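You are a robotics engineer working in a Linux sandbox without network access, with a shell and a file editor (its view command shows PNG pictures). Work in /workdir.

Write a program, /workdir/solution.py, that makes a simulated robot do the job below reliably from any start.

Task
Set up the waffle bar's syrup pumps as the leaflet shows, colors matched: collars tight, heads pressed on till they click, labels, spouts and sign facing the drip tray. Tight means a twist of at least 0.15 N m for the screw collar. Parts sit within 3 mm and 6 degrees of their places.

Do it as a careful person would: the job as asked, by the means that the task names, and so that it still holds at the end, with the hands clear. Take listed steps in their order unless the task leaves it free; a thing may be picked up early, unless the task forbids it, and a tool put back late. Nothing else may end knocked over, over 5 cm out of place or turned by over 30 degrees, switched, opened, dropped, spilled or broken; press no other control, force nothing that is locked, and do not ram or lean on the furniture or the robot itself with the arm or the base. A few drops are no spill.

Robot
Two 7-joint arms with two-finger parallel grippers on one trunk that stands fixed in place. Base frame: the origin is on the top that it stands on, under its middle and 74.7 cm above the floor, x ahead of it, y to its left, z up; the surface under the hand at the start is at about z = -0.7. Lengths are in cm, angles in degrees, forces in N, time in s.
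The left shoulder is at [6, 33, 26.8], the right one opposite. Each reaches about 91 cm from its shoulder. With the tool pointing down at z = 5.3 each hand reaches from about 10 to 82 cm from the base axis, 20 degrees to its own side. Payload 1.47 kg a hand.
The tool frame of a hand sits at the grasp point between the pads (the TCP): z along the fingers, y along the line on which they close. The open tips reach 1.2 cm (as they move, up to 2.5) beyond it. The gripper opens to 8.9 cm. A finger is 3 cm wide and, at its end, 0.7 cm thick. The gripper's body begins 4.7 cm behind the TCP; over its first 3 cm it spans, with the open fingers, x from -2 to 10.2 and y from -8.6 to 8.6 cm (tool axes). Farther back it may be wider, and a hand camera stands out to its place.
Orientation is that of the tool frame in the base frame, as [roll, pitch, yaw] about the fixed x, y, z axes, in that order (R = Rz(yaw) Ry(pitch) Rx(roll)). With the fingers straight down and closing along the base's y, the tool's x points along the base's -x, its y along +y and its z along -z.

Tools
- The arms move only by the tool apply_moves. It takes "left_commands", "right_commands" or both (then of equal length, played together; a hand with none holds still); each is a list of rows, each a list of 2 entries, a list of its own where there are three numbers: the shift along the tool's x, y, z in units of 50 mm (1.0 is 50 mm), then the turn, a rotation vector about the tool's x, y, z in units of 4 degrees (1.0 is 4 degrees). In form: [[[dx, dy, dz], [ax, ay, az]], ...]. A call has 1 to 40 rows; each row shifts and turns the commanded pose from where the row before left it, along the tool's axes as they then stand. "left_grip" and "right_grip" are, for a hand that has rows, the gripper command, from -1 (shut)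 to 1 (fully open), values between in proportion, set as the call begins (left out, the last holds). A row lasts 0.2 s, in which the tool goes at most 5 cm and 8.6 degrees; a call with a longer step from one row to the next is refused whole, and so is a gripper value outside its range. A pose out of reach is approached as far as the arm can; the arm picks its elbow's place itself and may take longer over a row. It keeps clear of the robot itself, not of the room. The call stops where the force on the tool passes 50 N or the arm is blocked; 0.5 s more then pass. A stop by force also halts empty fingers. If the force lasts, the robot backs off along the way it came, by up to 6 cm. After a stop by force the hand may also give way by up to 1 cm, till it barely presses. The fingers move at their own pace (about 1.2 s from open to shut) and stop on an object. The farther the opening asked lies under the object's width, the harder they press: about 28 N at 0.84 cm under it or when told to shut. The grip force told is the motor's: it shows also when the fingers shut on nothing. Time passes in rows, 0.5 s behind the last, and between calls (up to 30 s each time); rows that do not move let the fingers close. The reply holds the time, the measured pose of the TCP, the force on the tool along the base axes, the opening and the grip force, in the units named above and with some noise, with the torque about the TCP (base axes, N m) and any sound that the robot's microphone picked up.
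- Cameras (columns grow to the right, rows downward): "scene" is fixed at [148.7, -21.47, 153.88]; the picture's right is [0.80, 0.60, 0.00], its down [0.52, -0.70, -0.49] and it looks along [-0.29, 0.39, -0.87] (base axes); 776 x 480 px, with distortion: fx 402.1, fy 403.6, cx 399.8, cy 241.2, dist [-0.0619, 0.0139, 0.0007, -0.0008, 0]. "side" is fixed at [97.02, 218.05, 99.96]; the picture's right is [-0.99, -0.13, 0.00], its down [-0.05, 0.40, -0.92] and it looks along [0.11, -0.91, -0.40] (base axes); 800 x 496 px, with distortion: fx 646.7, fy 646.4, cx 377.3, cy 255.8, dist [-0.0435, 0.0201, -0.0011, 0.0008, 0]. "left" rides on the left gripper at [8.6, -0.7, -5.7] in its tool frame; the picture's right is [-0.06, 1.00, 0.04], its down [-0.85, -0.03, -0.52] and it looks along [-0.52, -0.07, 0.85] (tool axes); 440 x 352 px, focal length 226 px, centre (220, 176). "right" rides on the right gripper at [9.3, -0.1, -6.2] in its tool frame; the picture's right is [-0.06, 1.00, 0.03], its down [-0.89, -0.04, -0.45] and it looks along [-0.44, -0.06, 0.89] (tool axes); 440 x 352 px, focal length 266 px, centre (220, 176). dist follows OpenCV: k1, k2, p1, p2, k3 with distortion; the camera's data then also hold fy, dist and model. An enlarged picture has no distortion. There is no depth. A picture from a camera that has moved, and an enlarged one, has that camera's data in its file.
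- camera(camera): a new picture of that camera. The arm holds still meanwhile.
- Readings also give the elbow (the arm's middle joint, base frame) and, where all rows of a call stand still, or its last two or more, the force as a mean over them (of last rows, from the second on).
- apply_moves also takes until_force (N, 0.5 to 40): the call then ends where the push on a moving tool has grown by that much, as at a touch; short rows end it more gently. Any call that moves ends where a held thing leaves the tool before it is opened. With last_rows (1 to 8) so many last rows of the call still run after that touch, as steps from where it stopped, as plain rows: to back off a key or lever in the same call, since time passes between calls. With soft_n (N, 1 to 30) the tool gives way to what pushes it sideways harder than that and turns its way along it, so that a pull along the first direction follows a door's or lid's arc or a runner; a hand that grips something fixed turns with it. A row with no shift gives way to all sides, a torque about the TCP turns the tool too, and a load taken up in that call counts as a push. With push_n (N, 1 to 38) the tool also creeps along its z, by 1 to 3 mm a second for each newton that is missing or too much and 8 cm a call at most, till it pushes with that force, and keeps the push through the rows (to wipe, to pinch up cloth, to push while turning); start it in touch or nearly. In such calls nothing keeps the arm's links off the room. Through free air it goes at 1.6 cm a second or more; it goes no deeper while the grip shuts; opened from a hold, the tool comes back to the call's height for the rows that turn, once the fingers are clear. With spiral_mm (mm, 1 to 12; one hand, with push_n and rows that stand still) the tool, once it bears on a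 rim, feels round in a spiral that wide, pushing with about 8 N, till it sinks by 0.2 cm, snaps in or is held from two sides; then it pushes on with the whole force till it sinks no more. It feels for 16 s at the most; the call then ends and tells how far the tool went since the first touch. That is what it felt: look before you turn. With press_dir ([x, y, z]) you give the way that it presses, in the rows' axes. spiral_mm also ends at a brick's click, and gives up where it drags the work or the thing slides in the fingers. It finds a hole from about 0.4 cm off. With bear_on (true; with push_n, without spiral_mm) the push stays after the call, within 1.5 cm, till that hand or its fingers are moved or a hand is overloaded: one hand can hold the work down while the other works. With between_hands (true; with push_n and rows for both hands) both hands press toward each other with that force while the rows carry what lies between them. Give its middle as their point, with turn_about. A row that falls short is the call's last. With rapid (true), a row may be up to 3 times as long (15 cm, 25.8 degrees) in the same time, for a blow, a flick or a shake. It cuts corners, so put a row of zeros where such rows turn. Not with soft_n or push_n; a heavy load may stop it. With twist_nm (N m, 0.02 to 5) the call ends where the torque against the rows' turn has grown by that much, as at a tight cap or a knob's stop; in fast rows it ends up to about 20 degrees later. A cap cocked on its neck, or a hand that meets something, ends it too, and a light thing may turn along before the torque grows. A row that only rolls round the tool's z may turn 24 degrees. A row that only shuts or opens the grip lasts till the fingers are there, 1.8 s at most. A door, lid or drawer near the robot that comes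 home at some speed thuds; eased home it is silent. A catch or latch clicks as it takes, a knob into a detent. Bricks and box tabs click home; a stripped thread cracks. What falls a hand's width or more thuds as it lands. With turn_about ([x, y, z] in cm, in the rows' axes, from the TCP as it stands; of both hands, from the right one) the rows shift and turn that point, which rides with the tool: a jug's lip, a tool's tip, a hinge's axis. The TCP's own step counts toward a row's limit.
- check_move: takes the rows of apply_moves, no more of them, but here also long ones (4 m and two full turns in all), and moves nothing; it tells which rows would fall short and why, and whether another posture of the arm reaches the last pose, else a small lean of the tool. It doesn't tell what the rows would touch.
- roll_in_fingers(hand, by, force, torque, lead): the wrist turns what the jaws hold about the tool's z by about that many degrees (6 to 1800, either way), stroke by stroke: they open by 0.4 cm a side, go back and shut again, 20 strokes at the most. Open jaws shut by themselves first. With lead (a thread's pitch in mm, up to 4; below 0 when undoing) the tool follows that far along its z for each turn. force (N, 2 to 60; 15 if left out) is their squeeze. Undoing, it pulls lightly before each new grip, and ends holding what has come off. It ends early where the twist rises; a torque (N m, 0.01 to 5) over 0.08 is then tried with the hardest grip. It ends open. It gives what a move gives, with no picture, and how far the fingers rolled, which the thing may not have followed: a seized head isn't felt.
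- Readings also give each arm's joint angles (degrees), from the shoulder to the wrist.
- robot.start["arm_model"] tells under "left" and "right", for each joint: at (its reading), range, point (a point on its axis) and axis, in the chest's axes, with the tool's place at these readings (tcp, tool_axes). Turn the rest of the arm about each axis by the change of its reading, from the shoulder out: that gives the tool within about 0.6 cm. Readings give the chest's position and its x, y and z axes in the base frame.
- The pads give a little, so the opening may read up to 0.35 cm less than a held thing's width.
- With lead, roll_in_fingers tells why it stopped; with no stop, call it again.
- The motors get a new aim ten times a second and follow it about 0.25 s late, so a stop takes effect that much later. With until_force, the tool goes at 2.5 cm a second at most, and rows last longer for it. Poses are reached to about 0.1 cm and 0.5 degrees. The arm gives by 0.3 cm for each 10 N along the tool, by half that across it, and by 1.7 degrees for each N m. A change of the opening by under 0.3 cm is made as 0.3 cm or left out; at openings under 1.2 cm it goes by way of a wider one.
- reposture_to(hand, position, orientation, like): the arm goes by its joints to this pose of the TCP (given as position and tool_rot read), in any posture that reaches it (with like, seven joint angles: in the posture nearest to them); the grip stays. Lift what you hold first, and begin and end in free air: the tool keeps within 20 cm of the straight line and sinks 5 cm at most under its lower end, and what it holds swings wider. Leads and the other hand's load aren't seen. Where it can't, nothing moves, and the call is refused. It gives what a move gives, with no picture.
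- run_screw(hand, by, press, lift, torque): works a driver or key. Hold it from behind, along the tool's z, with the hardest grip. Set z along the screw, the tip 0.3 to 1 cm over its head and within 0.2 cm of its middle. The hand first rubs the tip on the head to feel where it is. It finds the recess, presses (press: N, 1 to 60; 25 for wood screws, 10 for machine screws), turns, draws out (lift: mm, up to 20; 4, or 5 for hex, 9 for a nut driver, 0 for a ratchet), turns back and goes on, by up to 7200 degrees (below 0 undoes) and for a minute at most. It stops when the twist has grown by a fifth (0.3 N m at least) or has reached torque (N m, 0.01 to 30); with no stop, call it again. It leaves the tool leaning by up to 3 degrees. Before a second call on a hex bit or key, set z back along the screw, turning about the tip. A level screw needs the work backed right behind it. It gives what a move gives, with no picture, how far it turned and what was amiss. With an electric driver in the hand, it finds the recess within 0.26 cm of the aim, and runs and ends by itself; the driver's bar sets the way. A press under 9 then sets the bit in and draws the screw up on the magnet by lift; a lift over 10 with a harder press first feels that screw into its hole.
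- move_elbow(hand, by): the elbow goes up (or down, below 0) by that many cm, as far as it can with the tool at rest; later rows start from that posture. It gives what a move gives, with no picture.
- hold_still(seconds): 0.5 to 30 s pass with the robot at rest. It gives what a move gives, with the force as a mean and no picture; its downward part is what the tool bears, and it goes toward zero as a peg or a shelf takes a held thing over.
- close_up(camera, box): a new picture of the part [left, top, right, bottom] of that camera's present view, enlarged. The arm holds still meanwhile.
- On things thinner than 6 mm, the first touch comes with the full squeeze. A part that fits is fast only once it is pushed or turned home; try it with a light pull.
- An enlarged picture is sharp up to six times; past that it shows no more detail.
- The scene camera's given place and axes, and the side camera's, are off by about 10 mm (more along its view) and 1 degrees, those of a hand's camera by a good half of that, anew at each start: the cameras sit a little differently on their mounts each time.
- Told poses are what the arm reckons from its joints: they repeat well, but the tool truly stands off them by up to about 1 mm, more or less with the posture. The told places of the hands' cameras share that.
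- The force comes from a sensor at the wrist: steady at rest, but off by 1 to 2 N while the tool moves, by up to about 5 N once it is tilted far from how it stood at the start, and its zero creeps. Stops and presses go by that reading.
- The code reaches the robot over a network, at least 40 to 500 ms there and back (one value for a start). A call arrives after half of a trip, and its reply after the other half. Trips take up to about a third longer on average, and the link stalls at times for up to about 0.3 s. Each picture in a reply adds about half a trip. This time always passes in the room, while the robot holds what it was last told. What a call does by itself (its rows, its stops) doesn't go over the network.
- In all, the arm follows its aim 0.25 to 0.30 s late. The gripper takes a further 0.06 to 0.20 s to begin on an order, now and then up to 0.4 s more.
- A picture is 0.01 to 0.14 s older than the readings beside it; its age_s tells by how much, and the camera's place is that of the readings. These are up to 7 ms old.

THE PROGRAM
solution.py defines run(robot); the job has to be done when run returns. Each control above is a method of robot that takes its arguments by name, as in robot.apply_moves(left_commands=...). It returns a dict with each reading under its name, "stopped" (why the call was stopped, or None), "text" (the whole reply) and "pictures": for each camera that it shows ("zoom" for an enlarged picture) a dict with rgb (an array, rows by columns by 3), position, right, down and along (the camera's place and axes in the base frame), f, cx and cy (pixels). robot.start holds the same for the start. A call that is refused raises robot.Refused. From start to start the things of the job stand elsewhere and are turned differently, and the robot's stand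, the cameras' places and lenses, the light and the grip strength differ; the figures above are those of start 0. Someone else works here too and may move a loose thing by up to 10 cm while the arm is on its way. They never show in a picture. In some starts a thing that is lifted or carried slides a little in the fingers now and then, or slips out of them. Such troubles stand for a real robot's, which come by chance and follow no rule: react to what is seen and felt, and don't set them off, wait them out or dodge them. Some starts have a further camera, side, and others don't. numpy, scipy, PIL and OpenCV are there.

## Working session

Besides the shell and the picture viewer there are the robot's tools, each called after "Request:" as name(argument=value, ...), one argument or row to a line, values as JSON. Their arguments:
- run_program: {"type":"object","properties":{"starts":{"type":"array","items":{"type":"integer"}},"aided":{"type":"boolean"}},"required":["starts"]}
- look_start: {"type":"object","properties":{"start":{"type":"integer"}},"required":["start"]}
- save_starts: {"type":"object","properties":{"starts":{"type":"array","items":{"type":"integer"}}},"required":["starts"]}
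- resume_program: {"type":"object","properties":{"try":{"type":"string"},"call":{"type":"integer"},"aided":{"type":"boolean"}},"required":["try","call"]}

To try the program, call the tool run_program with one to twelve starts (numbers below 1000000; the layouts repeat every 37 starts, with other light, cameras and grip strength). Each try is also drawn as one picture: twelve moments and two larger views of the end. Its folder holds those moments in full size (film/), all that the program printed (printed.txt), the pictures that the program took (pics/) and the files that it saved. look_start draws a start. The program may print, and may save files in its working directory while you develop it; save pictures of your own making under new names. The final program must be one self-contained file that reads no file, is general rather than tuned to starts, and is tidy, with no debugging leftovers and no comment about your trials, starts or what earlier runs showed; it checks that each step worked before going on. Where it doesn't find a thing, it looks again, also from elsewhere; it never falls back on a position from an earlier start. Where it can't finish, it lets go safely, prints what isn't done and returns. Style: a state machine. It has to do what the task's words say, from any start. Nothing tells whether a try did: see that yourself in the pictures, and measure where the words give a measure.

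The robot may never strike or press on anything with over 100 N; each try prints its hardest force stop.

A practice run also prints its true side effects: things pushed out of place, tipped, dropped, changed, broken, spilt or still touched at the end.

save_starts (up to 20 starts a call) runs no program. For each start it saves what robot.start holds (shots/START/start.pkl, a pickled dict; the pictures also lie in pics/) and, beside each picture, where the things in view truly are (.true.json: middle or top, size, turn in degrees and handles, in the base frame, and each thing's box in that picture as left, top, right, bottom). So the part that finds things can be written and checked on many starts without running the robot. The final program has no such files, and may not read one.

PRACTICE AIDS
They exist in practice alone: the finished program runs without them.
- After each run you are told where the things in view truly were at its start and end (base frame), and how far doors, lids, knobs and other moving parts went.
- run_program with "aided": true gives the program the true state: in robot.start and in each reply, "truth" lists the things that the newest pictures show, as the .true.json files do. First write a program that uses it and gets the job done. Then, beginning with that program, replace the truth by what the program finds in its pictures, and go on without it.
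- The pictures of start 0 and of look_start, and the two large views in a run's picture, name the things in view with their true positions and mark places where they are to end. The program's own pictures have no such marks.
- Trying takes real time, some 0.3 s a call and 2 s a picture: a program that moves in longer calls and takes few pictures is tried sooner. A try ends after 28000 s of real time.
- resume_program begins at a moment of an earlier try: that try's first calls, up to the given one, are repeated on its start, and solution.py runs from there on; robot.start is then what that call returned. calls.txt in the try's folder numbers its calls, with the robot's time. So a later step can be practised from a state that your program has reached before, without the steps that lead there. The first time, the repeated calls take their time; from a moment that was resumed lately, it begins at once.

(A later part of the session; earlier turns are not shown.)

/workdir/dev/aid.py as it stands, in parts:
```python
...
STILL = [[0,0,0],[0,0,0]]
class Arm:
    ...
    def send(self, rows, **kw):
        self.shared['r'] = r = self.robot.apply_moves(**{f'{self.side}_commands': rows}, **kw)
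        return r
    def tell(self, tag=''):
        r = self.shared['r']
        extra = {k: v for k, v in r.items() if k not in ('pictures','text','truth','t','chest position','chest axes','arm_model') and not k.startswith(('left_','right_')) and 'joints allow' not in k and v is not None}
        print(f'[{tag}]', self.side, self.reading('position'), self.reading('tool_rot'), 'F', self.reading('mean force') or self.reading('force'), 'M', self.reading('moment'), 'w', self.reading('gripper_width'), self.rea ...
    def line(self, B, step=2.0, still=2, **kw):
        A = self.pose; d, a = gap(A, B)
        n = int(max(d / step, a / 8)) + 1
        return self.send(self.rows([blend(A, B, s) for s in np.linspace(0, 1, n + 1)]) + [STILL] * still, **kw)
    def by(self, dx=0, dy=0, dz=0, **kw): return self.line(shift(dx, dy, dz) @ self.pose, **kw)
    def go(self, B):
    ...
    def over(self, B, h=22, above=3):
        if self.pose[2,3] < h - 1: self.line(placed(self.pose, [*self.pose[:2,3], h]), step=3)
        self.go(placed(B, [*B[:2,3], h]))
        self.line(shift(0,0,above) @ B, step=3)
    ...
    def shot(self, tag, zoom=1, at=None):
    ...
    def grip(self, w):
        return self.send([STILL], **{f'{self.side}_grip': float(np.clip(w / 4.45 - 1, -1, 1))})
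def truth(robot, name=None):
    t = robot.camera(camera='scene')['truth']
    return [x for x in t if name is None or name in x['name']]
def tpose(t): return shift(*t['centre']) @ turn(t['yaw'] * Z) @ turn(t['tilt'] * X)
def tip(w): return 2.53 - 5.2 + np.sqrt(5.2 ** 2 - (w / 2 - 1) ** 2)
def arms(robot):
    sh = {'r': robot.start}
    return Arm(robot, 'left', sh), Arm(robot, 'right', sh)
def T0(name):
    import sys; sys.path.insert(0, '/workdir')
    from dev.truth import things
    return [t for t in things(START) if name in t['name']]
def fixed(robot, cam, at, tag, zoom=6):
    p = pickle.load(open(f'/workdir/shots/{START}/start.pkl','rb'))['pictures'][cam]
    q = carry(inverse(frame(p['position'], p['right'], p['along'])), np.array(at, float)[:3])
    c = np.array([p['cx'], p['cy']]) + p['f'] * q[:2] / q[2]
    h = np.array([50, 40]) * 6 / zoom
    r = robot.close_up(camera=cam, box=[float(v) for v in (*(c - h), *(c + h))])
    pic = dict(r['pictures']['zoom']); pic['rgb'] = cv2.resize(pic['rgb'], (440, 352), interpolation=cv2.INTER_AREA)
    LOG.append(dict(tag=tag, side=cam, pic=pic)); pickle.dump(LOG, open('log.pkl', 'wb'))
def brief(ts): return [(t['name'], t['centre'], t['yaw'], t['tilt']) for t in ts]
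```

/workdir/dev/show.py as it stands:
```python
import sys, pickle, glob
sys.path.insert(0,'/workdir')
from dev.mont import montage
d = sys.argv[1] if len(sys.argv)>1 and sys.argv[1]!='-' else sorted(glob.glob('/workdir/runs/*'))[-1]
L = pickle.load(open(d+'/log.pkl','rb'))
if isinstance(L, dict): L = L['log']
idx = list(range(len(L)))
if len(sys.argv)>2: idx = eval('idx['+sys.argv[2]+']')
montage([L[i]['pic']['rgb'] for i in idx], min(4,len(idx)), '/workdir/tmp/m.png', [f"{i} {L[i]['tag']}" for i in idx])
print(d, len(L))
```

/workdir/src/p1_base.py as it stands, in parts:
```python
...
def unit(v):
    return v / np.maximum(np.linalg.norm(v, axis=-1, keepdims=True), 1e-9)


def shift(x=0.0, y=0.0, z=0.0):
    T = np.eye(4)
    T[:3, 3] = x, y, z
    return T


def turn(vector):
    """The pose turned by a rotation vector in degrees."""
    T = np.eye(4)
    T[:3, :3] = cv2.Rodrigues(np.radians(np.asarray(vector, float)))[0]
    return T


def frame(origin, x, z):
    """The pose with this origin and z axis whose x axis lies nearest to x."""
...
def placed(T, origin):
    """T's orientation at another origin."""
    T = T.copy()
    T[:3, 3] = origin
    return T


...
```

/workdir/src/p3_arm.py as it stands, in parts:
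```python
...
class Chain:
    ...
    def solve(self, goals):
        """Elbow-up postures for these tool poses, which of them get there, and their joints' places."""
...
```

Request:
run_program(
  starts=[0],
  aided=true,
)

```text
start 0: the program ran to its end; ended at 50 s after 42 calls; force stops 0; side effects: wafflebar grate is still touched; wafflebar caddy is still touched; picture: runs/012_start0/film.png
truly, at the start (base frame, cm): maple syrup crock middle [33.7, -31.8, 3.8], turned -36.0 degrees; blueberry syrup crock middle [58.6, -36.5, 3.8], turned -59.0 degrees; strawberry syrup crock middle [52.7, -19.5, 4.6], turned 95.0 degrees; pump barrel middle [32.1, 38.9, 0.9], turned 45.0 degrees; pump barrel middle [34.2, 32.3, 1.1], turned 25.0 degrees; pump barrel middle [44.7, 40.8, 1.1], turned 18.0 degrees; long drip tray middle [63.6, -17.1, 1.0], turned 95.0 degrees; drip grate middle [61.2, 11.8, 0.8], turned 95.0 degrees; waffle bar sign middle [43.8, -27.2, 5.5], turned -85.0 degrees; screw collar middle [68.3, 14.1, 0.9], turned 134.0 degrees; screw collar middle [42.4, 33.3, 0.9], turned 91.0 degrees; screw collar middle [49.1, 47.8, 0.9], turned 50.0 degrees; orange pump head middle [56.1, 39.6, 1.3], turned -94.0 degrees; blue pump head middle [42.7, 47.4, 1.3], turned 109.0 degrees; red pump head middle [64.6, 41.5, 1.3], turned 103.0 degrees; syrup caddy middle [45.3, 8.3, 2.0], turned 95.0 degrees
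truly, at the end (base frame, cm): maple syrup crock middle [33.7, -31.8, 3.8], turned -36.0 degrees; blueberry syrup crock middle [58.6, -36.5, 3.8], turned -59.0 degrees; strawberry syrup crock middle [52.7, -19.5, 4.6], turned 95.0 degrees; pump barrel middle [32.1, 38.9, 0.9], turned 45.0 degrees; pump barrel middle [34.2, 32.3, 1.1], turned 25.0 degrees; pump barrel middle [44.7, 40.8, 1.1], turned 18.0 degrees; long drip tray middle [49.7, 5.0, 1.7], turned 95.0 degrees; drip grate middle [49.6, 4.9, 3.1], turned 95.0 degrees; waffle bar sign middle [43.8, -27.2, 5.5], turned -85.0 degrees; screw collar middle [68.3, 14.1, 0.9], turned 134.0 degrees; screw collar middle [42.4, 33.3, 0.9], turned 91.0 degrees; screw collar middle [49.1, 47.8, 0.9], turned 50.0 degrees; orange pump head middle [56.1, 39.6, 1.3], turned -94.0 degrees; blue pump head middle [42.7, 47.4, 1.3], turned 109.0 degrees; red pump head middle [64.6, 41.5, 1.3], turned 103.0 degrees; syrup board middle [52.5, 8.1, 2.9], turned 95.0 degrees
[('long drip tray', [49.7, 5.0, 1.7], 95.0, 0)] [49.61161283  4.91289285  0.8       ]
[down] right [61.19, 11.81, 3.01] [179.9, 0.0, 95.0] F [-0.02, 0.04, -0.25] M [0.01, -0.03, 0.0] w 6.6 0.1 {}
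[shut] right [61.23, 11.79, 3.06] [-179.7, 0.1, 95.0] F [-0.23, -0.08, -0.02] M [0.07, 0.03, 0.02] w 5.4 26.9 {}
[lifted] right [61.08, 11.71, 15.93] [-179.9, 0.1, 95.0] F [0.0, 0.2, -1.4] M [-0.03, 0.0, 0.0] w 5.4 27.3 {'right hand out of reach, approached as far as the arm can': 'row 7 (row 7: the arm is stretched; short by 1.0 cm and 0.0 degrees)'}
[('drip grate', [61.1, 11.8, 13.7], 95.0, 0)]
  no 0 right hand would fall short: row 1, 2, 3, 4, 5, 6, 7, 8 (row 1: the arm is stretched; short by 0.1 cm and 7.0 degrees; no clear posture reaches the la
  no -360 right hand would fall short: row 1, 2, 3, 4, 5, 6, 7, 8, 9, 10, 11, 15, 16, 17, 18, 19, 20 (row 1: the arm is stretched; short by 0.2 cm and 12.0 degr
  reposture [False]
refused it found no way there; nothing moved
[down] right [49.6, 4.85, 5.35] [-179.9, 0.4, 95.1] F [-0.3, -0.6, 0.8] M [-0.04, 0.07, 0.04] w 5.4 27.1 {'stopped': "stopped in row 10 (right hand): the force on the tool changed by as much as was asked; the commanded pose now lies on the row's line, as far along as the tool got", 'stopped in row 10 (right hand)': "the force on the tool changed by as much as was asked; the commanded pose now lies on the row's line, as far along as the tool got"}
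[('drip grate', [49.6, 4.9, 3.1], 95.0, 0)] [49.59682061  4.8297808   2.50580869]
```

```bash
cd /workdir && python dev/show.py
```

```text
/workdir/runs/012_start0 8
```

View /workdir/tmp/m.png

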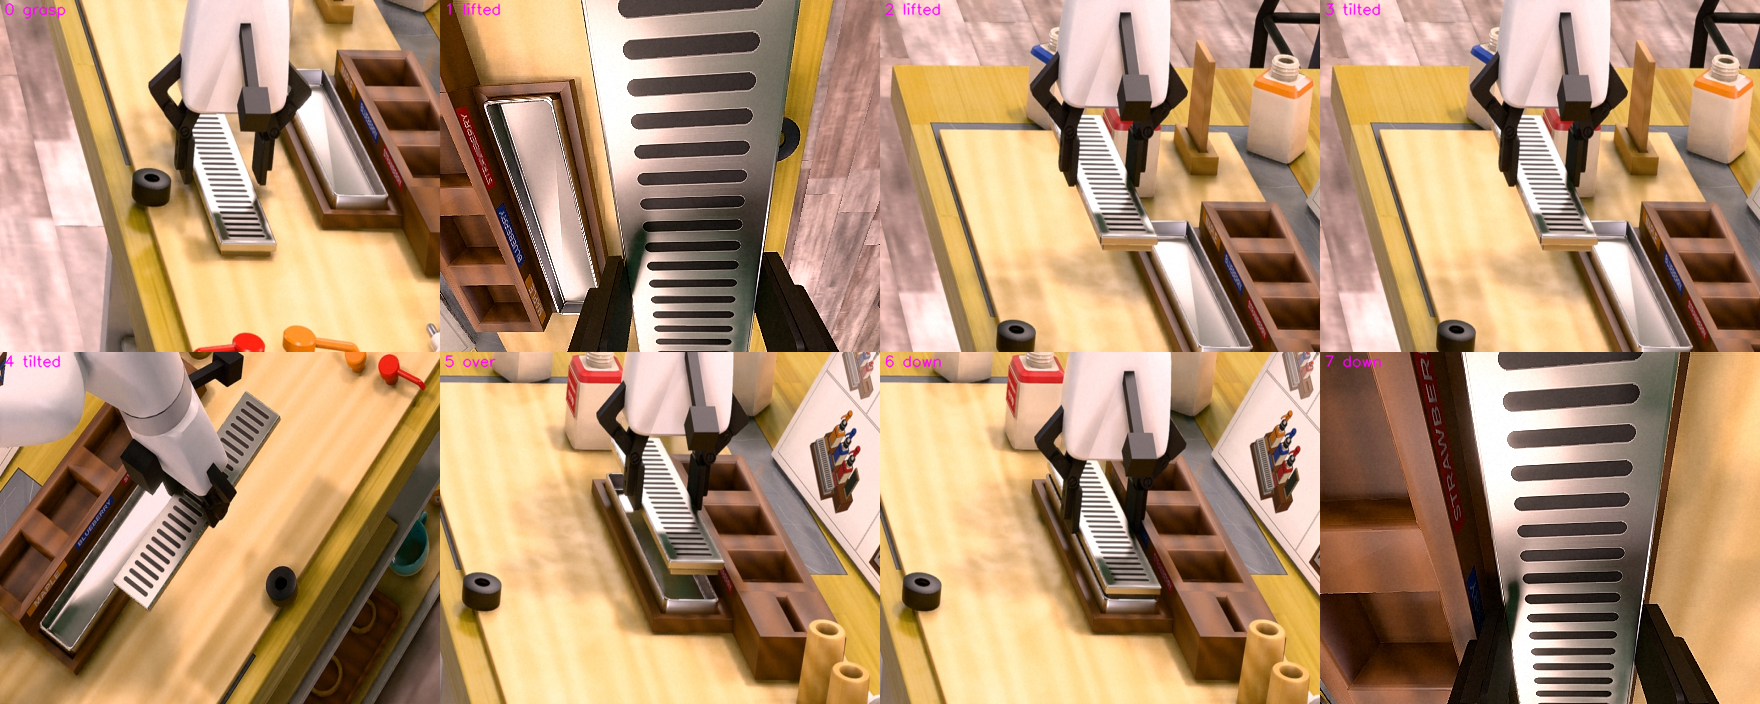

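```bash
cd /workdir && tail -5 runs/012_start0/calls.txt | cut -c1-200
cat > dev/e3.py <<'EOF'
START = 0
def run(robot):
    L, R = arms(robot)
    c = T0('caddy')[0]; C = tpose(c) @ shift(-3.75, 3.85, -1.9)
    R.grip(5.9); R.tell('open'); R.by(dz=8)
    print(brief(truth(robot, 'grate')))
    fixed(robot, 'side', (C @ [0,-8,2,1]), 'grate in')
    for name, x in (('blueberry', 0), ('strawberry', 8.5), ('maple', -8.5)):
        t = T0(name)[0]; T = tpose(t) @ shift(0, 0, -4.5)
        best = None
        for k in range(4):
            G = turn(90 * k * Z) @ frame((0, 0, 4.6 + tip(5.4)), X, -Z)
            P = C @ shift(x, 0, 0.8)
            q, ok, _ = R.chain.solve([T @ G, P @ G])
            s = np.abs(q[:, 6]).max() + 1000 * (~ok).sum()
            if best is None or s < best[0]: best = s, G
        G = best[1]
        R.grip(7.0)
        R.over(T @ G, h=20, above=4); R.line(T @ G, step=0.6, until_force=8)
        R.grip(0); R.tell('shut')
        R.over(P @ G, h=20, above=4); R.tell('over')
        R.line(shift(0,0,-1) @ P @ G, step=0.4, until_force=6); R.tell('down')
        R.grip(6.5); R.by(dz=10)
        print(brief(truth(robot, name)), P[:3,3])
    fixed(robot, 'side', (C @ [0,-2,5,1]), 'crocks in', 4)
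    R.go(placed(R.pose, [38, -45, 25]))
    # barrel
    t = T0('barrel')[2]; T = tpose(t) @ shift(0, 0, -5.1)
    up = unit(Z - T[:3,2] * T[2,2])
    B = frame(T[:3,3], up, T[:3,2])
    G = shift(0.0, 0, 7.85) @ frame((0,0,0), -X, -(X + Z)) @ shift(-0.3, 0, -tip(1.4))
    print(G.round(2), (B @ G).round(2))
    L.grip(3.2)
    L.over(B @ G, h=20, above=3); L.line(B @ G, step=0.5, until_force=8); L.tell('down')
    fixed(robot, 'side', T[:3,3], 'barrel')
    L.grip(0); L.tell('shut'); L.shot('shut')
    L.by(dz=22); L.shot('lifted')
    print(brief(truth(robot, 'barrel')))
    P = C @ shift(8.5, 0, 9.8 - 6.6)
    L.go(shift(0,0,12) @ P @ turn(20 * Z) @ G); L.tell('above')
    print(brief(truth(robot, 'barrel')), P[:3,3])
    L.line(shift(0,0,7.5) @ P @ turn(20 * Z) @ G); L.shot('over')
    fixed(robot, 'side', (C @ [8.5,0,10,1]), 'over')
    L.line(shift(0,0,-0.5) @ P @ turn(20 * Z) @ G, step=0.4, until_force=4); L.tell('down')
    print(brief(truth(robot, 'barrel')), P[:3,3])
    fixed(robot, 'side', (C @ [8.5,0,10,1]), 'down')
    L.grip(3.2); L.line(L.pose @ shift(0,0,-8))
    print(brief(truth(robot, 'barrel')), P[:3,3])
    fixed(robot, 'side', (C @ [8.5,0,10,1]), 'left')
EOF
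cat src/p1_base.py src/p3_arm.py dev/aid.py dev/e3.py > solution.py
```

```text
37 46.5 s close_up
38 49.1 s apply_moves
39 49.2 s camera
40 49.5 s close_up
41 49.6 s close_up
```

Request:
resume_program(
  try="012_start0",
  call=39,
  aided=true,
)

```text
start 0: the program ran to its end; ended at 169 s after 76 calls; force stops 0; side effects: none; picture: runs/013_start0/film.png
truly, at the start (base frame, cm): maple syrup crock middle [33.7, -31.8, 3.8], turned -36.0 degrees; blueberry syrup crock middle [58.6, -36.5, 3.8], turned -59.0 degrees; strawberry syrup crock middle [52.7, -19.5, 4.6], turned 95.0 degrees; pump barrel middle [32.1, 38.9, 0.9], turned 45.0 degrees; pump barrel middle [34.2, 32.3, 1.1], turned 25.0 degrees; pump barrel middle [44.7, 40.8, 1.1], turned 18.0 degrees; long drip tray middle [63.6, -17.1, 1.0], turned 95.0 degrees; drip grate middle [61.2, 11.8, 0.8], turned 95.0 degrees; waffle bar sign middle [43.8, -27.2, 5.5], turned -85.0 degrees; screw collar middle [68.3, 14.1, 0.9], turned 134.0 degrees; screw collar middle [42.4, 33.3, 0.9], turned 91.0 degrees; screw collar middle [49.1, 47.8, 0.9], turned 50.0 degrees; orange pump head middle [56.1, 39.6, 1.3], turned -94.0 degrees; blue pump head middle [42.7, 47.4, 1.3], turned 109.0 degrees; red pump head middle [64.6, 41.5, 1.3], turned 103.0 degrees; syrup caddy middle [45.3, 8.3, 2.0], turned 95.0 degrees
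truly, at the end (base frame, cm): maple syrup crock middle [42.4, -4.3, 5.8], turned 95.0 degrees; blueberry syrup crock middle [48.7, -39.6, 3.8], turned -57.0 degrees; strawberry syrup crock middle [41.1, 12.7, 5.8], turned 95.0 degrees; pump barrel middle [32.1, 38.9, 0.9], turned 45.0 degrees; pump barrel middle [34.2, 32.3, 1.1], turned 25.0 degrees; pump barrel middle [41.0, 12.7, 8.8], turned 32.0 degrees; long drip tray middle [49.6, 5.0, 1.7], turned 95.0 degrees; drip grate middle [49.6, 4.9, 2.7], turned 95.0 degrees; waffle bar sign middle [43.8, -27.2, 5.5], turned -85.0 degrees; screw collar middle [68.3, 14.1, 0.9], turned 134.0 degrees; screw collar middle [42.4, 33.3, 0.9], turned 91.0 degrees; screw collar middle [49.1, 47.8, 0.9], turned 50.0 degrees; orange pump head middle [56.1, 39.6, 1.3], turned -94.0 degrees; blue pump head middle [42.7, 47.4, 1.3], turned 109.0 degrees; red pump head middle [64.6, 41.5, 1.3], turned 103.0 degrees; syrup caddy middle [45.3, 8.3, 2.0], turned 95.0 degrees
2.8, 5.8], 95.0, 0)] [41.05066063 12.69637521  0.9       ]
[shut] right [33.74, -31.72, 6.12] [-179.9, 0.1, -36.3] F [0.27, 0.07, 0.28] M [0.04, -0.01, -0.02] w 5.4 27.5 {}
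[over] right [42.52, -4.35, 11.74] [-179.9, 0.0, 95.0] F [-0.02, 0.29, -2.3] M [-0.04, -0.03, 0.0] w 5.4 27.6 {}
[down] right [42.54, -4.25, 10.35] [-179.9, 0.0, 95.1] F [0.1, 0.6, -1.9] M [-0.1, 0.01, 0.0] w 5.4 27.3 {'stopped': "stopped in row 6 (right hand): the force on the tool changed by as much as was asked; the commanded pose now lies on the row's line, as far along as the tool got", 'stopped in row 6 (right hand)': "the force on the tool changed by as much as was asked; the commanded pose now lies on the row's line, as far along as the tool got"}
[('maple syrup crock', [42.4, -4.3, 5.8], 95.0, 0)] [42.53230826 -4.23893466  0.9       ]
[[-0.71  0.   -0.71  1.99]
 [ 0.    1.    0.    0.  ]
 [ 0.71  0.   -0.71  9.42]
 [ 0.    0.    0.    1.  ]] [[ 0.25 -0.95 -0.18 45.92]
 [-0.77 -0.31  0.56 37.04]
 [-0.59  0.   -0.81  3.75]
 [ 0.    0.    0.    1.  ]]
[down] left [45.92, 37.02, 3.77] [-179.8, 36.2, -71.9] F [0.42, 0.1, -0.03] M [0.0, 0.05, 0.03] w 3.15 0.2 {}
[shut] left [45.98, 37.0, 3.82] [-179.8, 36.2, -71.9] F [0.57, -0.18, 1.22] M [0.02, 0.04, 0.02] w 1.41 28.1 {}
[('pump barrel', [32.1, 38.9, 0.9], 45.0, 74), ('pump barrel', [34.2, 32.3, 1.1], 25.0, 80), ('pump barrel', [44.7, 41.0, 23.0], 19.0, 81)]
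[above] left [40.34, 14.45, 24.85] [179.7, -45.3, -64.5] F [0.46, 0.08, 0.38] M [0.0, 0.05, -0.06] w 1.41 27.9 {}
[('pump barrel', [32.1, 38.9, 0.9], 45.0, 74), ('pump barrel', [34.2, 32.3, 1.1], 25.0, 80), ('pump barrel', [41.2, 12.6, 20.5], 32.0, 1)] [41.05066063 12.69637521  3.3       ]
[down] left [40.22, 14.53, 13.19] [179.5, -44.8, -64.5] F [-0.1, 0.4, 1.3] M [0.04, 0.0, -0.01] w 1.41 27.7 {'stopped': "stopped in row 20 (left hand): the force on the tool changed by as much as was asked; the commanded pose now lies on the row's line, as far along as the tool got", 'stopped in row 20 (left hand)': "the force on the tool changed by as much as was asked; the commanded pose now lies on the row's line, as far along as the tool got"}
[('pump barrel', [32.1, 38.9, 0.9], 45.0, 74), ('pump barrel', [34.2, 32.3, 1.1], 25.0, 80), ('pump barrel', [41.0, 12.7, 8.8], 32.0, 0)] [41.05066063 12.69637521  3.3       ]
[('pump barrel', [32.1, 38.9, 0.9], 45.0, 74), ('pump barrel', [34.2, 32.3, 1.1], 25.0, 80), ('pump barrel', [41.0, 12.7, 8.8], 32.0, 0)] [41.05066063 12.69637521  3.3       ]
```

```bash
cd /workdir && python dev/show.py; cut -c1-260 $(ls -d runs/* | tail -1)/printed.txt
```

```text
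/workdir/runs/013_start0 9
[open] right [49.62, 4.88, 5.33] [-179.8, 0.2, 94.9] F [0.15, 0.04, -0.16] M [-0.01, 0.06, 0.0] w 5.91 0.0 {}
[('drip grate', [49.6, 4.9, 2.7], 95.0, 0)]
[shut] right [58.61, -36.57, 6.2] [179.9, -0.1, -58.7] F [-0.19, 0.28, -0.01] M [-0.03, -0.04, 0.0] w 0.0 23.0 {}
[over] right [41.74, 4.28, 11.71] [-179.8, -0.2, 95.3] F [0.17, 0.58, -0.27] M [-0.08, -0.01, 0.0] w 0.0 22.4 {}
[down] right [41.79, 4.19, 6.83] [179.9, 0.3, 94.8] F [-0.2, -0.03, -0.2] M [0.01, -0.03, 0.0] w 0.0 22.7 {}
[('blueberry syrup crock', [48.7, -39.6, 3.8], -57.0, 0)] [41.79148445  4.22872027  0.9       ]
[shut] right [52.72, -19.49, 6.94] [179.8, -0.2, 5.3] F [0.27, -0.2, 0.17] M [0.0, 0.01, 0.01] w 5.43 27.6 {}
[over] right [41.11, 12.7, 11.73] [-179.9, 0.1, 4.7] F [-0.08, 0.12, -1.96] M [0.02, -0.07, 0.0] w 5.43 27.1 {}
[down] right [41.12, 12.75, 8.15] [179.6, -0.1, 4.7] F [0.2, 0.0, -1.9] M [-0.02, 0.03, 0.0] w 5.4 27.7 {'stopped': "stopped in row 12 (right hand): the force on the tool changed by as much as was asked; the commanded pose now lies on the row's line, as far al
[('strawberry syrup crock', [41.1, 12.8, 5.8], 95.0, 0)] [41.05066063 12.69637521  0.9       ]
[shut] right [33.74, -31.72, 6.12] [-179.9, 0.1, -36.3] F [0.27, 0.07, 0.28] M [0.04, -0.01, -0.02] w 5.4 27.5 {}
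[over] right [42.52, -4.35, 11.74] [-179.9, 0.0, 95.0] F [-0.02, 0.29, -2.3] M [-0.04, -0.03, 0.0] w 5.4 27.6 {}
[down] right [42.54, -4.25, 10.35] [-179.9, 0.0, 95.1] F [0.1, 0.6, -1.9] M [-0.1, 0.01, 0.0] w 5.4 27.3 {'stopped': "stopped in row 6 (right hand): the force on the tool changed by as much as was asked; the commanded pose now lies on the row's line, as far al
[('maple syrup crock', [42.4, -4.3, 5.8], 95.0, 0)] [42.53230826 -4.23893466  0.9       ]
[[-0.71  0.   -0.71  1.99]
 [ 0.    1.    0.    0.  ]
 [ 0.71  0.   -0.71  9.42]
 [ 0.    0.    0.    1.  ]] [[ 0.25 -0.95 -0.18 45.92]
 [-0.77 -0.31  0.56 37.04]
 [-0.59  0.   -0.81  3.75]
 [ 0.    0.    0.    1.  ]]
[down] left [45.92, 37.02, 3.77] [-179.8, 36.2, -71.9] F [0.42, 0.1, -0.03] M [0.0, 0.05, 0.03] w 3.15 0.2 {}
[shut] left [45.98, 37.0, 3.82] [-179.8, 36.2, -71.9] F [0.57, -0.18, 1.22] M [0.02, 0.04, 0.02] w 1.41 28.1 {}
[('pump barrel', [32.1, 38.9, 0.9], 45.0, 74), ('pump barrel', [34.2, 32.3, 1.1], 25.0, 80), ('pump barrel', [44.7, 41.0, 23.0], 19.0, 81)]
[above] left [40.34, 14.45, 24.85] [179.7, -45.3, -64.5] F [0.46, 0.08, 0.38] M [0.0, 0.05, -0.06] w 1.41 27.9 {}
[('pump barrel', [32.1, 38.9, 0.9], 45.0, 74), ('pump barrel', [34.2, 32.3, 1.1], 25.0, 80), ('pump barrel', [41.2, 12.6, 20.5], 32.0, 1)] [41.05066063 12.69637521  3.3       ]
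[down] left [40.22, 14.53, 13.19] [179.5, -44.8, -64.5] F [-0.1, 0.4, 1.3] M [0.04, 0.0, -0.01] w 1.41 27.7 {'stopped': "stopped in row 20 (left hand): the force on the tool changed by as much as was asked; the commanded pose now lies on the row's line, as far
[('pump barrel', [32.1, 38.9, 0.9], 45.0, 74), ('pump barrel', [34.2, 32.3, 1.1], 25.0, 80), ('pump barrel', [41.0, 12.7, 8.8], 32.0, 0)] [41.05066063 12.69637521  3.3       ]
[('pump barrel', [32.1, 38.9, 0.9], 45.0, 74), ('pump barrel', [34.2, 32.3, 1.1], 25.0, 80), ('pump barrel', [41.0, 12.7, 8.8], 32.0, 0)] [41.05066063 12.69637521  3.3       ]
```

View /workdir/tmp/m.png

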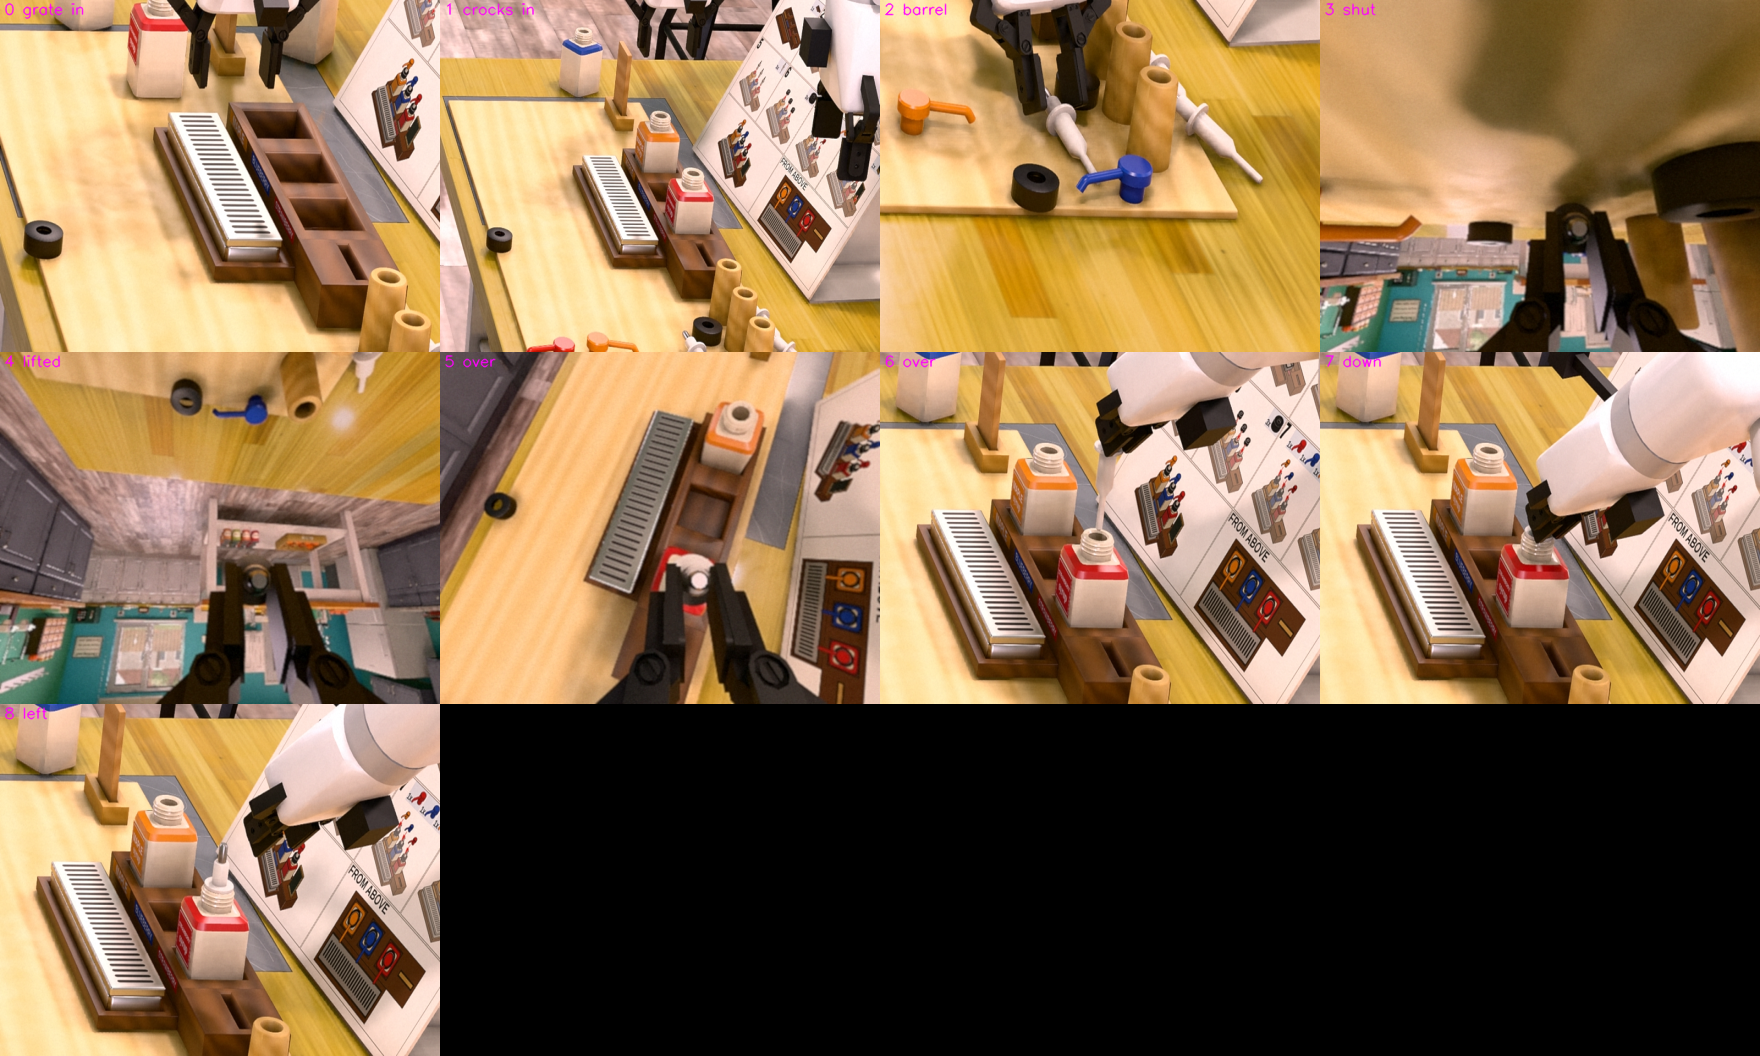

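```bash
cd /workdir
tail -2 runs/013_start0/calls.txt | cut -c1-200
cat > dev/e4.py <<'EOF'
START = 0
def run(robot):
    L, R = arms(robot)
    c = T0('caddy')[0]; C = tpose(c) @ shift(-3.75, 3.85, -1.9)
    L.by(dz=6)
    t = T0('collar')[1]; T = shift(*t['centre']) @ shift(0, 0, -0.8)
    G = frame((0, 0, 0.4 + tip(3.7)), -X, -Z)
    L.grip(5)
    L.go(placed(T @ G, [45, 35, 24]))
    print(brief(truth(robot, 'collar')))
    L.over(T @ G, h=24); L.line(T @ G, step=0.5, until_force=8)
    L.grip(0); L.tell('shut'); L.shot('held')
    P = shift(41.0, 12.7, 10.3)
    L.over(P @ G, h=24, above=4.2); L.shot('over')
    # look at the underside
    L.line(shift(0,0,-2) @ P @ G, step=0.3, until_force=4); L.tell('down')
    print(brief(truth(robot, 'collar')))
    fixed(robot, 'side', (C @ [8.5,0,10,1]), 'down')
    for k in range(4):
        L.shared['r'] = r = robot.roll_in_fingers(hand='left', by=360, force=15, torque=0.25, lead=3.0); L.tell('roll')
        print(r['text'][:600] if k == 0 else '')
        print(brief(truth(robot, 'collar'))[-1:], brief(truth(robot, 'straw')))
        fixed(robot, 'side', (C @ [8.5,0,10,1]), 'rolled')
EOF
cat src/p1_base.py src/p3_arm.py dev/aid.py dev/e4.py > solution.py
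```

```text
114 168.4 s camera
115 168.6 s close_up
```

Request:
resume_program(
  try="013_start0",
  call=114,
  aided=true,
)

```text
start 0: the program ran to its end; ended at 293 s after 35 calls; force stops 0; side effects: none; picture: runs/014_start0/film.png
truly, at the start (base frame, cm): maple syrup crock middle [33.7, -31.8, 3.8], turned -36.0 degrees; blueberry syrup crock middle [58.6, -36.5, 3.8], turned -59.0 degrees; strawberry syrup crock middle [52.7, -19.5, 4.6], turned 95.0 degrees; pump barrel middle [32.1, 38.9, 0.9], turned 45.0 degrees; pump barrel middle [34.2, 32.3, 1.1], turned 25.0 degrees; pump barrel middle [44.7, 40.8, 1.1], turned 18.0 degrees; long drip tray middle [63.6, -17.1, 1.0], turned 95.0 degrees; drip grate middle [61.2, 11.8, 0.8], turned 95.0 degrees; waffle bar sign middle [43.8, -27.2, 5.5], turned -85.0 degrees; screw collar middle [68.3, 14.1, 0.9], turned 134.0 degrees; screw collar middle [42.4, 33.3, 0.9], turned 91.0 degrees; screw collar middle [49.1, 47.8, 0.9], turned 50.0 degrees; orange pump head middle [56.1, 39.6, 1.3], turned -94.0 degrees; blue pump head middle [42.7, 47.4, 1.3], turned 109.0 degrees; red pump head middle [64.6, 41.5, 1.3], turned 103.0 degrees; syrup caddy middle [45.3, 8.3, 2.0], turned 95.0 degrees
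truly, at the end (base frame, cm): maple syrup crock middle [42.4, -4.3, 5.8], turned 95.0 degrees; blueberry syrup crock middle [48.7, -39.6, 3.8], turned -57.0 degrees; strawberry syrup crock middle [41.0, 12.7, 5.8], turned 97.0 degrees; pump barrel middle [32.1, 38.9, 0.9], turned 45.0 degrees; pump barrel middle [34.2, 32.3, 1.1], turned 25.0 degrees; pump barrel middle [41.1, 12.7, 8.8], turned 30.0 degrees; long drip tray middle [49.6, 5.0, 1.7], turned 95.0 degrees; drip grate middle [49.6, 4.9, 2.7], turned 95.0 degrees; waffle bar sign middle [43.8, -27.2, 5.5], turned -85.0 degrees; screw collar middle [68.3, 14.1, 0.9], turned 134.0 degrees; screw collar middle [42.4, 33.3, 0.9], turned 91.0 degrees; screw collar middle [41.0, 12.7, 10.2], turned 32.0 degrees; orange pump head middle [56.1, 39.6, 1.3], turned -94.0 degrees; blue pump head middle [42.7, 47.4, 1.3], turned 109.0 degrees; red pump head middle [64.6, 41.5, 1.3], turned 103.0 degrees; syrup caddy middle [45.3, 8.3, 2.0], turned 95.0 degrees
0), ('screw collar', [49.1, 47.8, 0.9], 50.0, 0)]
[shut] left [49.12, 47.75, 2.98] [179.8, -0.3, -179.7] F [0.46, 0.22, 0.25] M [0.01, 0.11, 0.0] w 3.72 28.0 {}
[down] left [41.0, 12.71, 12.86] [-180.0, 0.1, 179.7] F [0.5, 0.6, 1.1] M [0.03, 0.07, 0.01] w 3.72 28.5 {'stopped': "stopped in row 17 (left hand): the force on the tool changed by as much as was asked; the commanded pose now lies on the row's line, as far along as the tool got", 'stopped in row 17 (left hand)': "the force on the tool changed by as much as was asked; the commanded pose now lies on the row's line, as far along as the tool got"}
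[('screw collar', [68.3, 14.1, 0.9], 134.0, 0), ('screw collar', [42.4, 33.3, 0.9], 91.0, 0), ('screw collar', [41.0, 12.7, 10.8], 47.0, 0)]
[roll] left [41.05, 12.7, 12.61] [179.7, -0.3, -159.6] F [0.38, -0.11, -0.21] M [0.02, 0.04, -0.01] w 5.52 0.0 {'fingers rolled': 360.0, 'strokes': 3}
t: 226.0
left_position: [41.05, 12.7, 12.61]
left_tool_rot: [179.7, -0.3, -159.6]
left_force: [0.3, 0.0, -0.1]
left_mean force: [0.38, -0.11, -0.21]
left_moment: [0.02, 0.04, -0.01]
left_gripper_width: 5.52
left_gripper_force: 0.0
left_joint angles: [63.3, -3.9, -33.1, 138.8, -3.0, 45.0, -127.2]
left_elbow: [9.62, 32.2, 56.31]
right_position: [37.84, -44.96, 24.9]
right_tool_rot: [179.9, -0.1, 95.0]
right_force: [0.0, 0.2, 0.1]
right_mean force: [-0.09, 0.13, 0.1]
right_moment: [-0.03, 0.0, 0.0]
right_gripper_width: 6.45
right_gripper_force: 0.1
right_joint angles: [20.7, -32.7, -34.8, 137.8, 
[('screw collar', [41.0, 12.7, 10.5], 68.0, 0)] [('strawberry syrup crock', [41.0, 12.7, 5.8], 93.0, 0)]
[roll] left [40.98, 12.63, 12.32] [179.0, -0.1, -159.7] F [0.51, 0.02, -0.11] M [0.01, 0.08, 0.0] w 5.52 0.0 {'fingers rolled': 360.0, 'strokes': 3}

[('screw collar', [41.0, 12.7, 10.2], 68.0, 0)] [('strawberry syrup crock', [41.0, 12.7, 5.8], 93.0, 0)]
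[roll] left [41.02, 12.61, 12.24] [-179.3, 0.1, 44.0] F [0.54, 0.05, -0.17] M [0.0, 0.06, -0.01] w 5.52 0.0 {'stopped': 'the twist at the wrist rose to the torque asked for', 'fingers rolled': 30.0, 'strokes': 2}

[('screw collar', [41.0, 12.6, 10.2], 31.0, 0)] [('strawberry syrup crock', [41.0, 12.6, 5.8], 96.0, 0)]
[roll] left [40.98, 12.62, 12.23] [-179.4, 0.1, 35.1] F [0.48, -0.06, -0.22] M [0.04, 0.08, 0.0] w 5.52 0.2 {'stopped': 'the twist at the wrist rose to the torque asked for', 'fingers rolled': 1.0, 'strokes': 2}

[('screw collar', [41.0, 12.7, 10.2], 32.0, 0)] [('strawberry syrup crock', [41.0, 12.7, 5.8], 97.0, 0)]
```

```bash
cd /workdir && python dev/show.py; cut -c1-600 $(ls -d runs/* | tail -1)/printed.txt | head -8
```

```text
/workdir/runs/014_start0 7
[('screw collar', [68.3, 14.1, 0.9], 134.0, 0), ('screw collar', [42.4, 33.3, 0.9], 91.0, 0), ('screw collar', [49.1, 47.8, 0.9], 50.0, 0)]
[shut] left [49.12, 47.75, 2.98] [179.8, -0.3, -179.7] F [0.46, 0.22, 0.25] M [0.01, 0.11, 0.0] w 3.72 28.0 {}
[down] left [41.0, 12.71, 12.86] [-180.0, 0.1, 179.7] F [0.5, 0.6, 1.1] M [0.03, 0.07, 0.01] w 3.72 28.5 {'stopped': "stopped in row 17 (left hand): the force on the tool changed by as much as was asked; the commanded pose now lies on the row's line, as far along as the tool got", 'stopped in row 17 (left hand)': "the force on the tool changed by as much as was asked; the commanded pose now lies on the row's line, as far along as the tool got"}
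[('screw collar', [68.3, 14.1, 0.9], 134.0, 0), ('screw collar', [42.4, 33.3, 0.9], 91.0, 0), ('screw collar', [41.0, 12.7, 10.8], 47.0, 0)]
[roll] left [41.05, 12.7, 12.61] [179.7, -0.3, -159.6] F [0.38, -0.11, -0.21] M [0.02, 0.04, -0.01] w 5.52 0.0 {'fingers rolled': 360.0, 'strokes': 3}
t: 226.0
left_position: [41.05, 12.7, 12.61]
left_tool_rot: [179.7, -0.3, -159.6]
```

View /workdir/tmp/m.png

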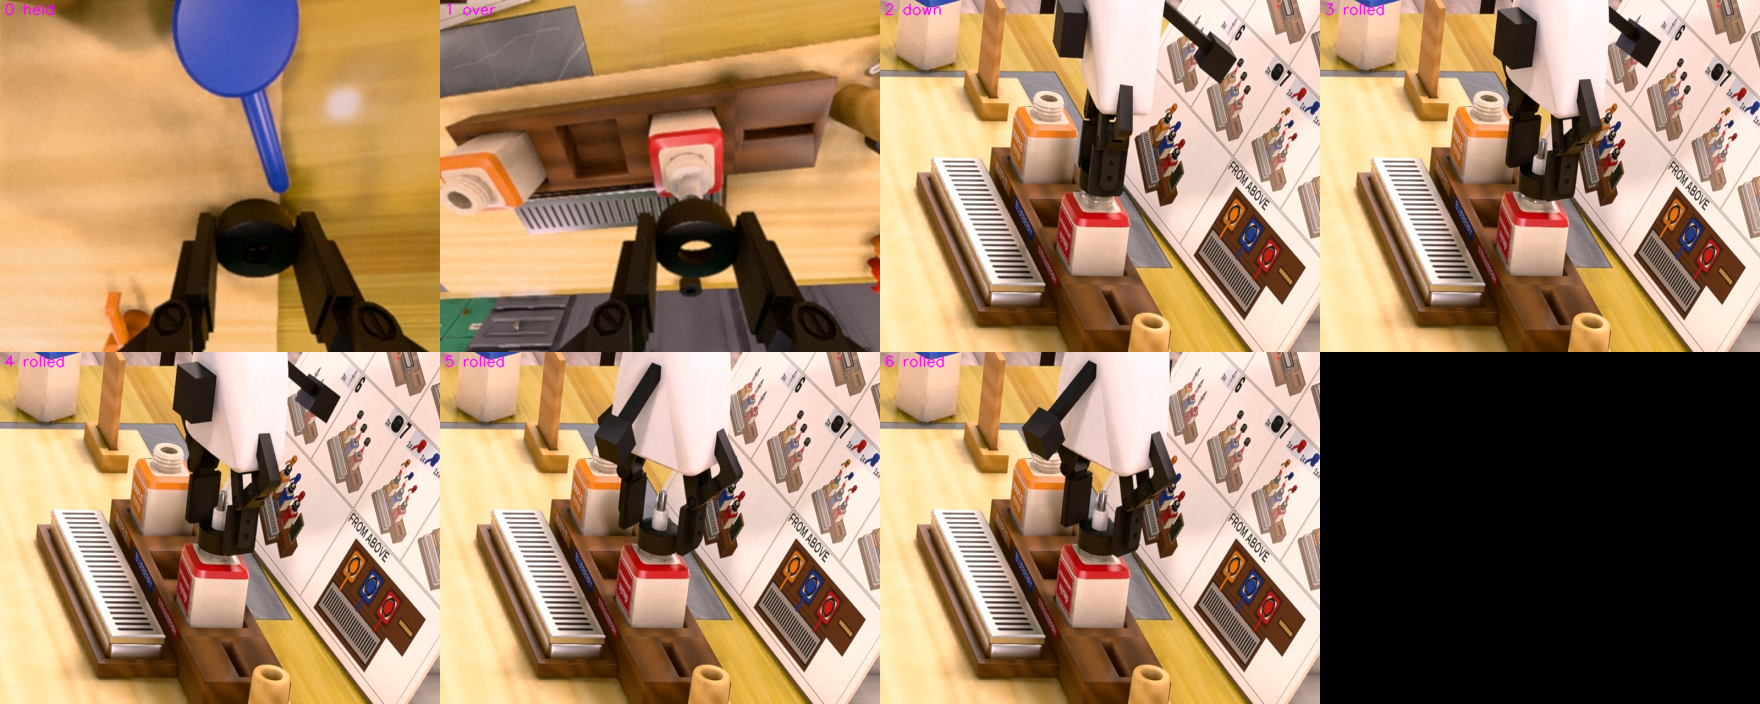

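```bash
cd /workdir
tail -2 runs/014_start0/calls.txt | cut -c1-200
cat > dev/e5.py <<'EOF'
START = 0
def run(robot):
    L, R = arms(robot)
    c = T0('caddy')[0]; C = tpose(c) @ shift(-3.75, 3.85, -1.9)
    L.by(dz=10)
    t = T0('red pump')[0]; T = tpose(t) @ shift(0, 2, -1.25)
    G = frame((0, 0, 1.2 + tip(2.8)), Y, -Z)
    L.grip(4.2)
    L.over(T @ G, h=22); L.line(T @ G, step=0.5, until_force=8)
    L.grip(0); L.tell('shut'); L.shot('held')
    P = placed(C, (41.05, 12.7, 13.9))
    L.over(P @ G, h=22, above=1); L.shot('over')
    L.line(shift(0,0,-2) @ P @ G, step=0.2, until_force=3); L.tell('down')
    print(brief(truth(robot, 'red pump')))
    fixed(robot, 'side', (C @ [8.5,0,12,1]), 'down')
    for f in (8, 15, 22, 30, 36):
        L.send([STILL] * 8, push_n=f); L.tell(f'push {f}')
        print(brief(truth(robot, 'red pump')), brief(truth(robot, 'barrel'))[-1:])
    fixed(robot, 'side', (C @ [8.5,0,12,1]), 'pushed')
    L.by(dz=0.5, step=0.1, until_force=4); L.tell('pull')
    L.grip(4.2); L.by(dz=6)
    print(brief(truth(robot, 'red pump')))
    fixed(robot, 'side', (C @ [8.5,0,12,1]), 'left')
    L.go(placed(L.pose, [40, 45, 25]))
    t = T0('sign')[0]; T = tpose(t) @ shift(0, 0, -5)
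    G = frame((0, 0, 7.5 + tip(0.8)), -X, -Z)
    R.grip(3)
    R.over(T @ G, h=24); R.line(T @ G, step=0.5, until_force=8)
    R.grip(0); R.tell('shut'); R.shot('held')
    R.by(dz=10)
    fixed(robot, 'side', T[:3,3], 'stand'); fixed(robot, 'scene', T[:3,3], 'stand')
    P = C @ shift(16.75, 0, 3.8)
    R.over(P @ G, h=28, above=1); R.shot('over'); R.tell('over')
    R.line(shift(0,0,-4) @ P @ G, step=0.3, until_force=4); R.tell('down')
    print(brief(truth(robot, 'sign')), P[:3,3])
    R.grip(3); R.by(dz=8)
    print(brief(truth(robot, 'sign')))
    fixed(robot, 'side', (C @ [12,0,8,1]), 'sign')
EOF
cat src/p1_base.py src/p3_arm.py dev/aid.py dev/e5.py > solution.py
```

```text
148 292.3 s camera
149 292.5 s close_up
```

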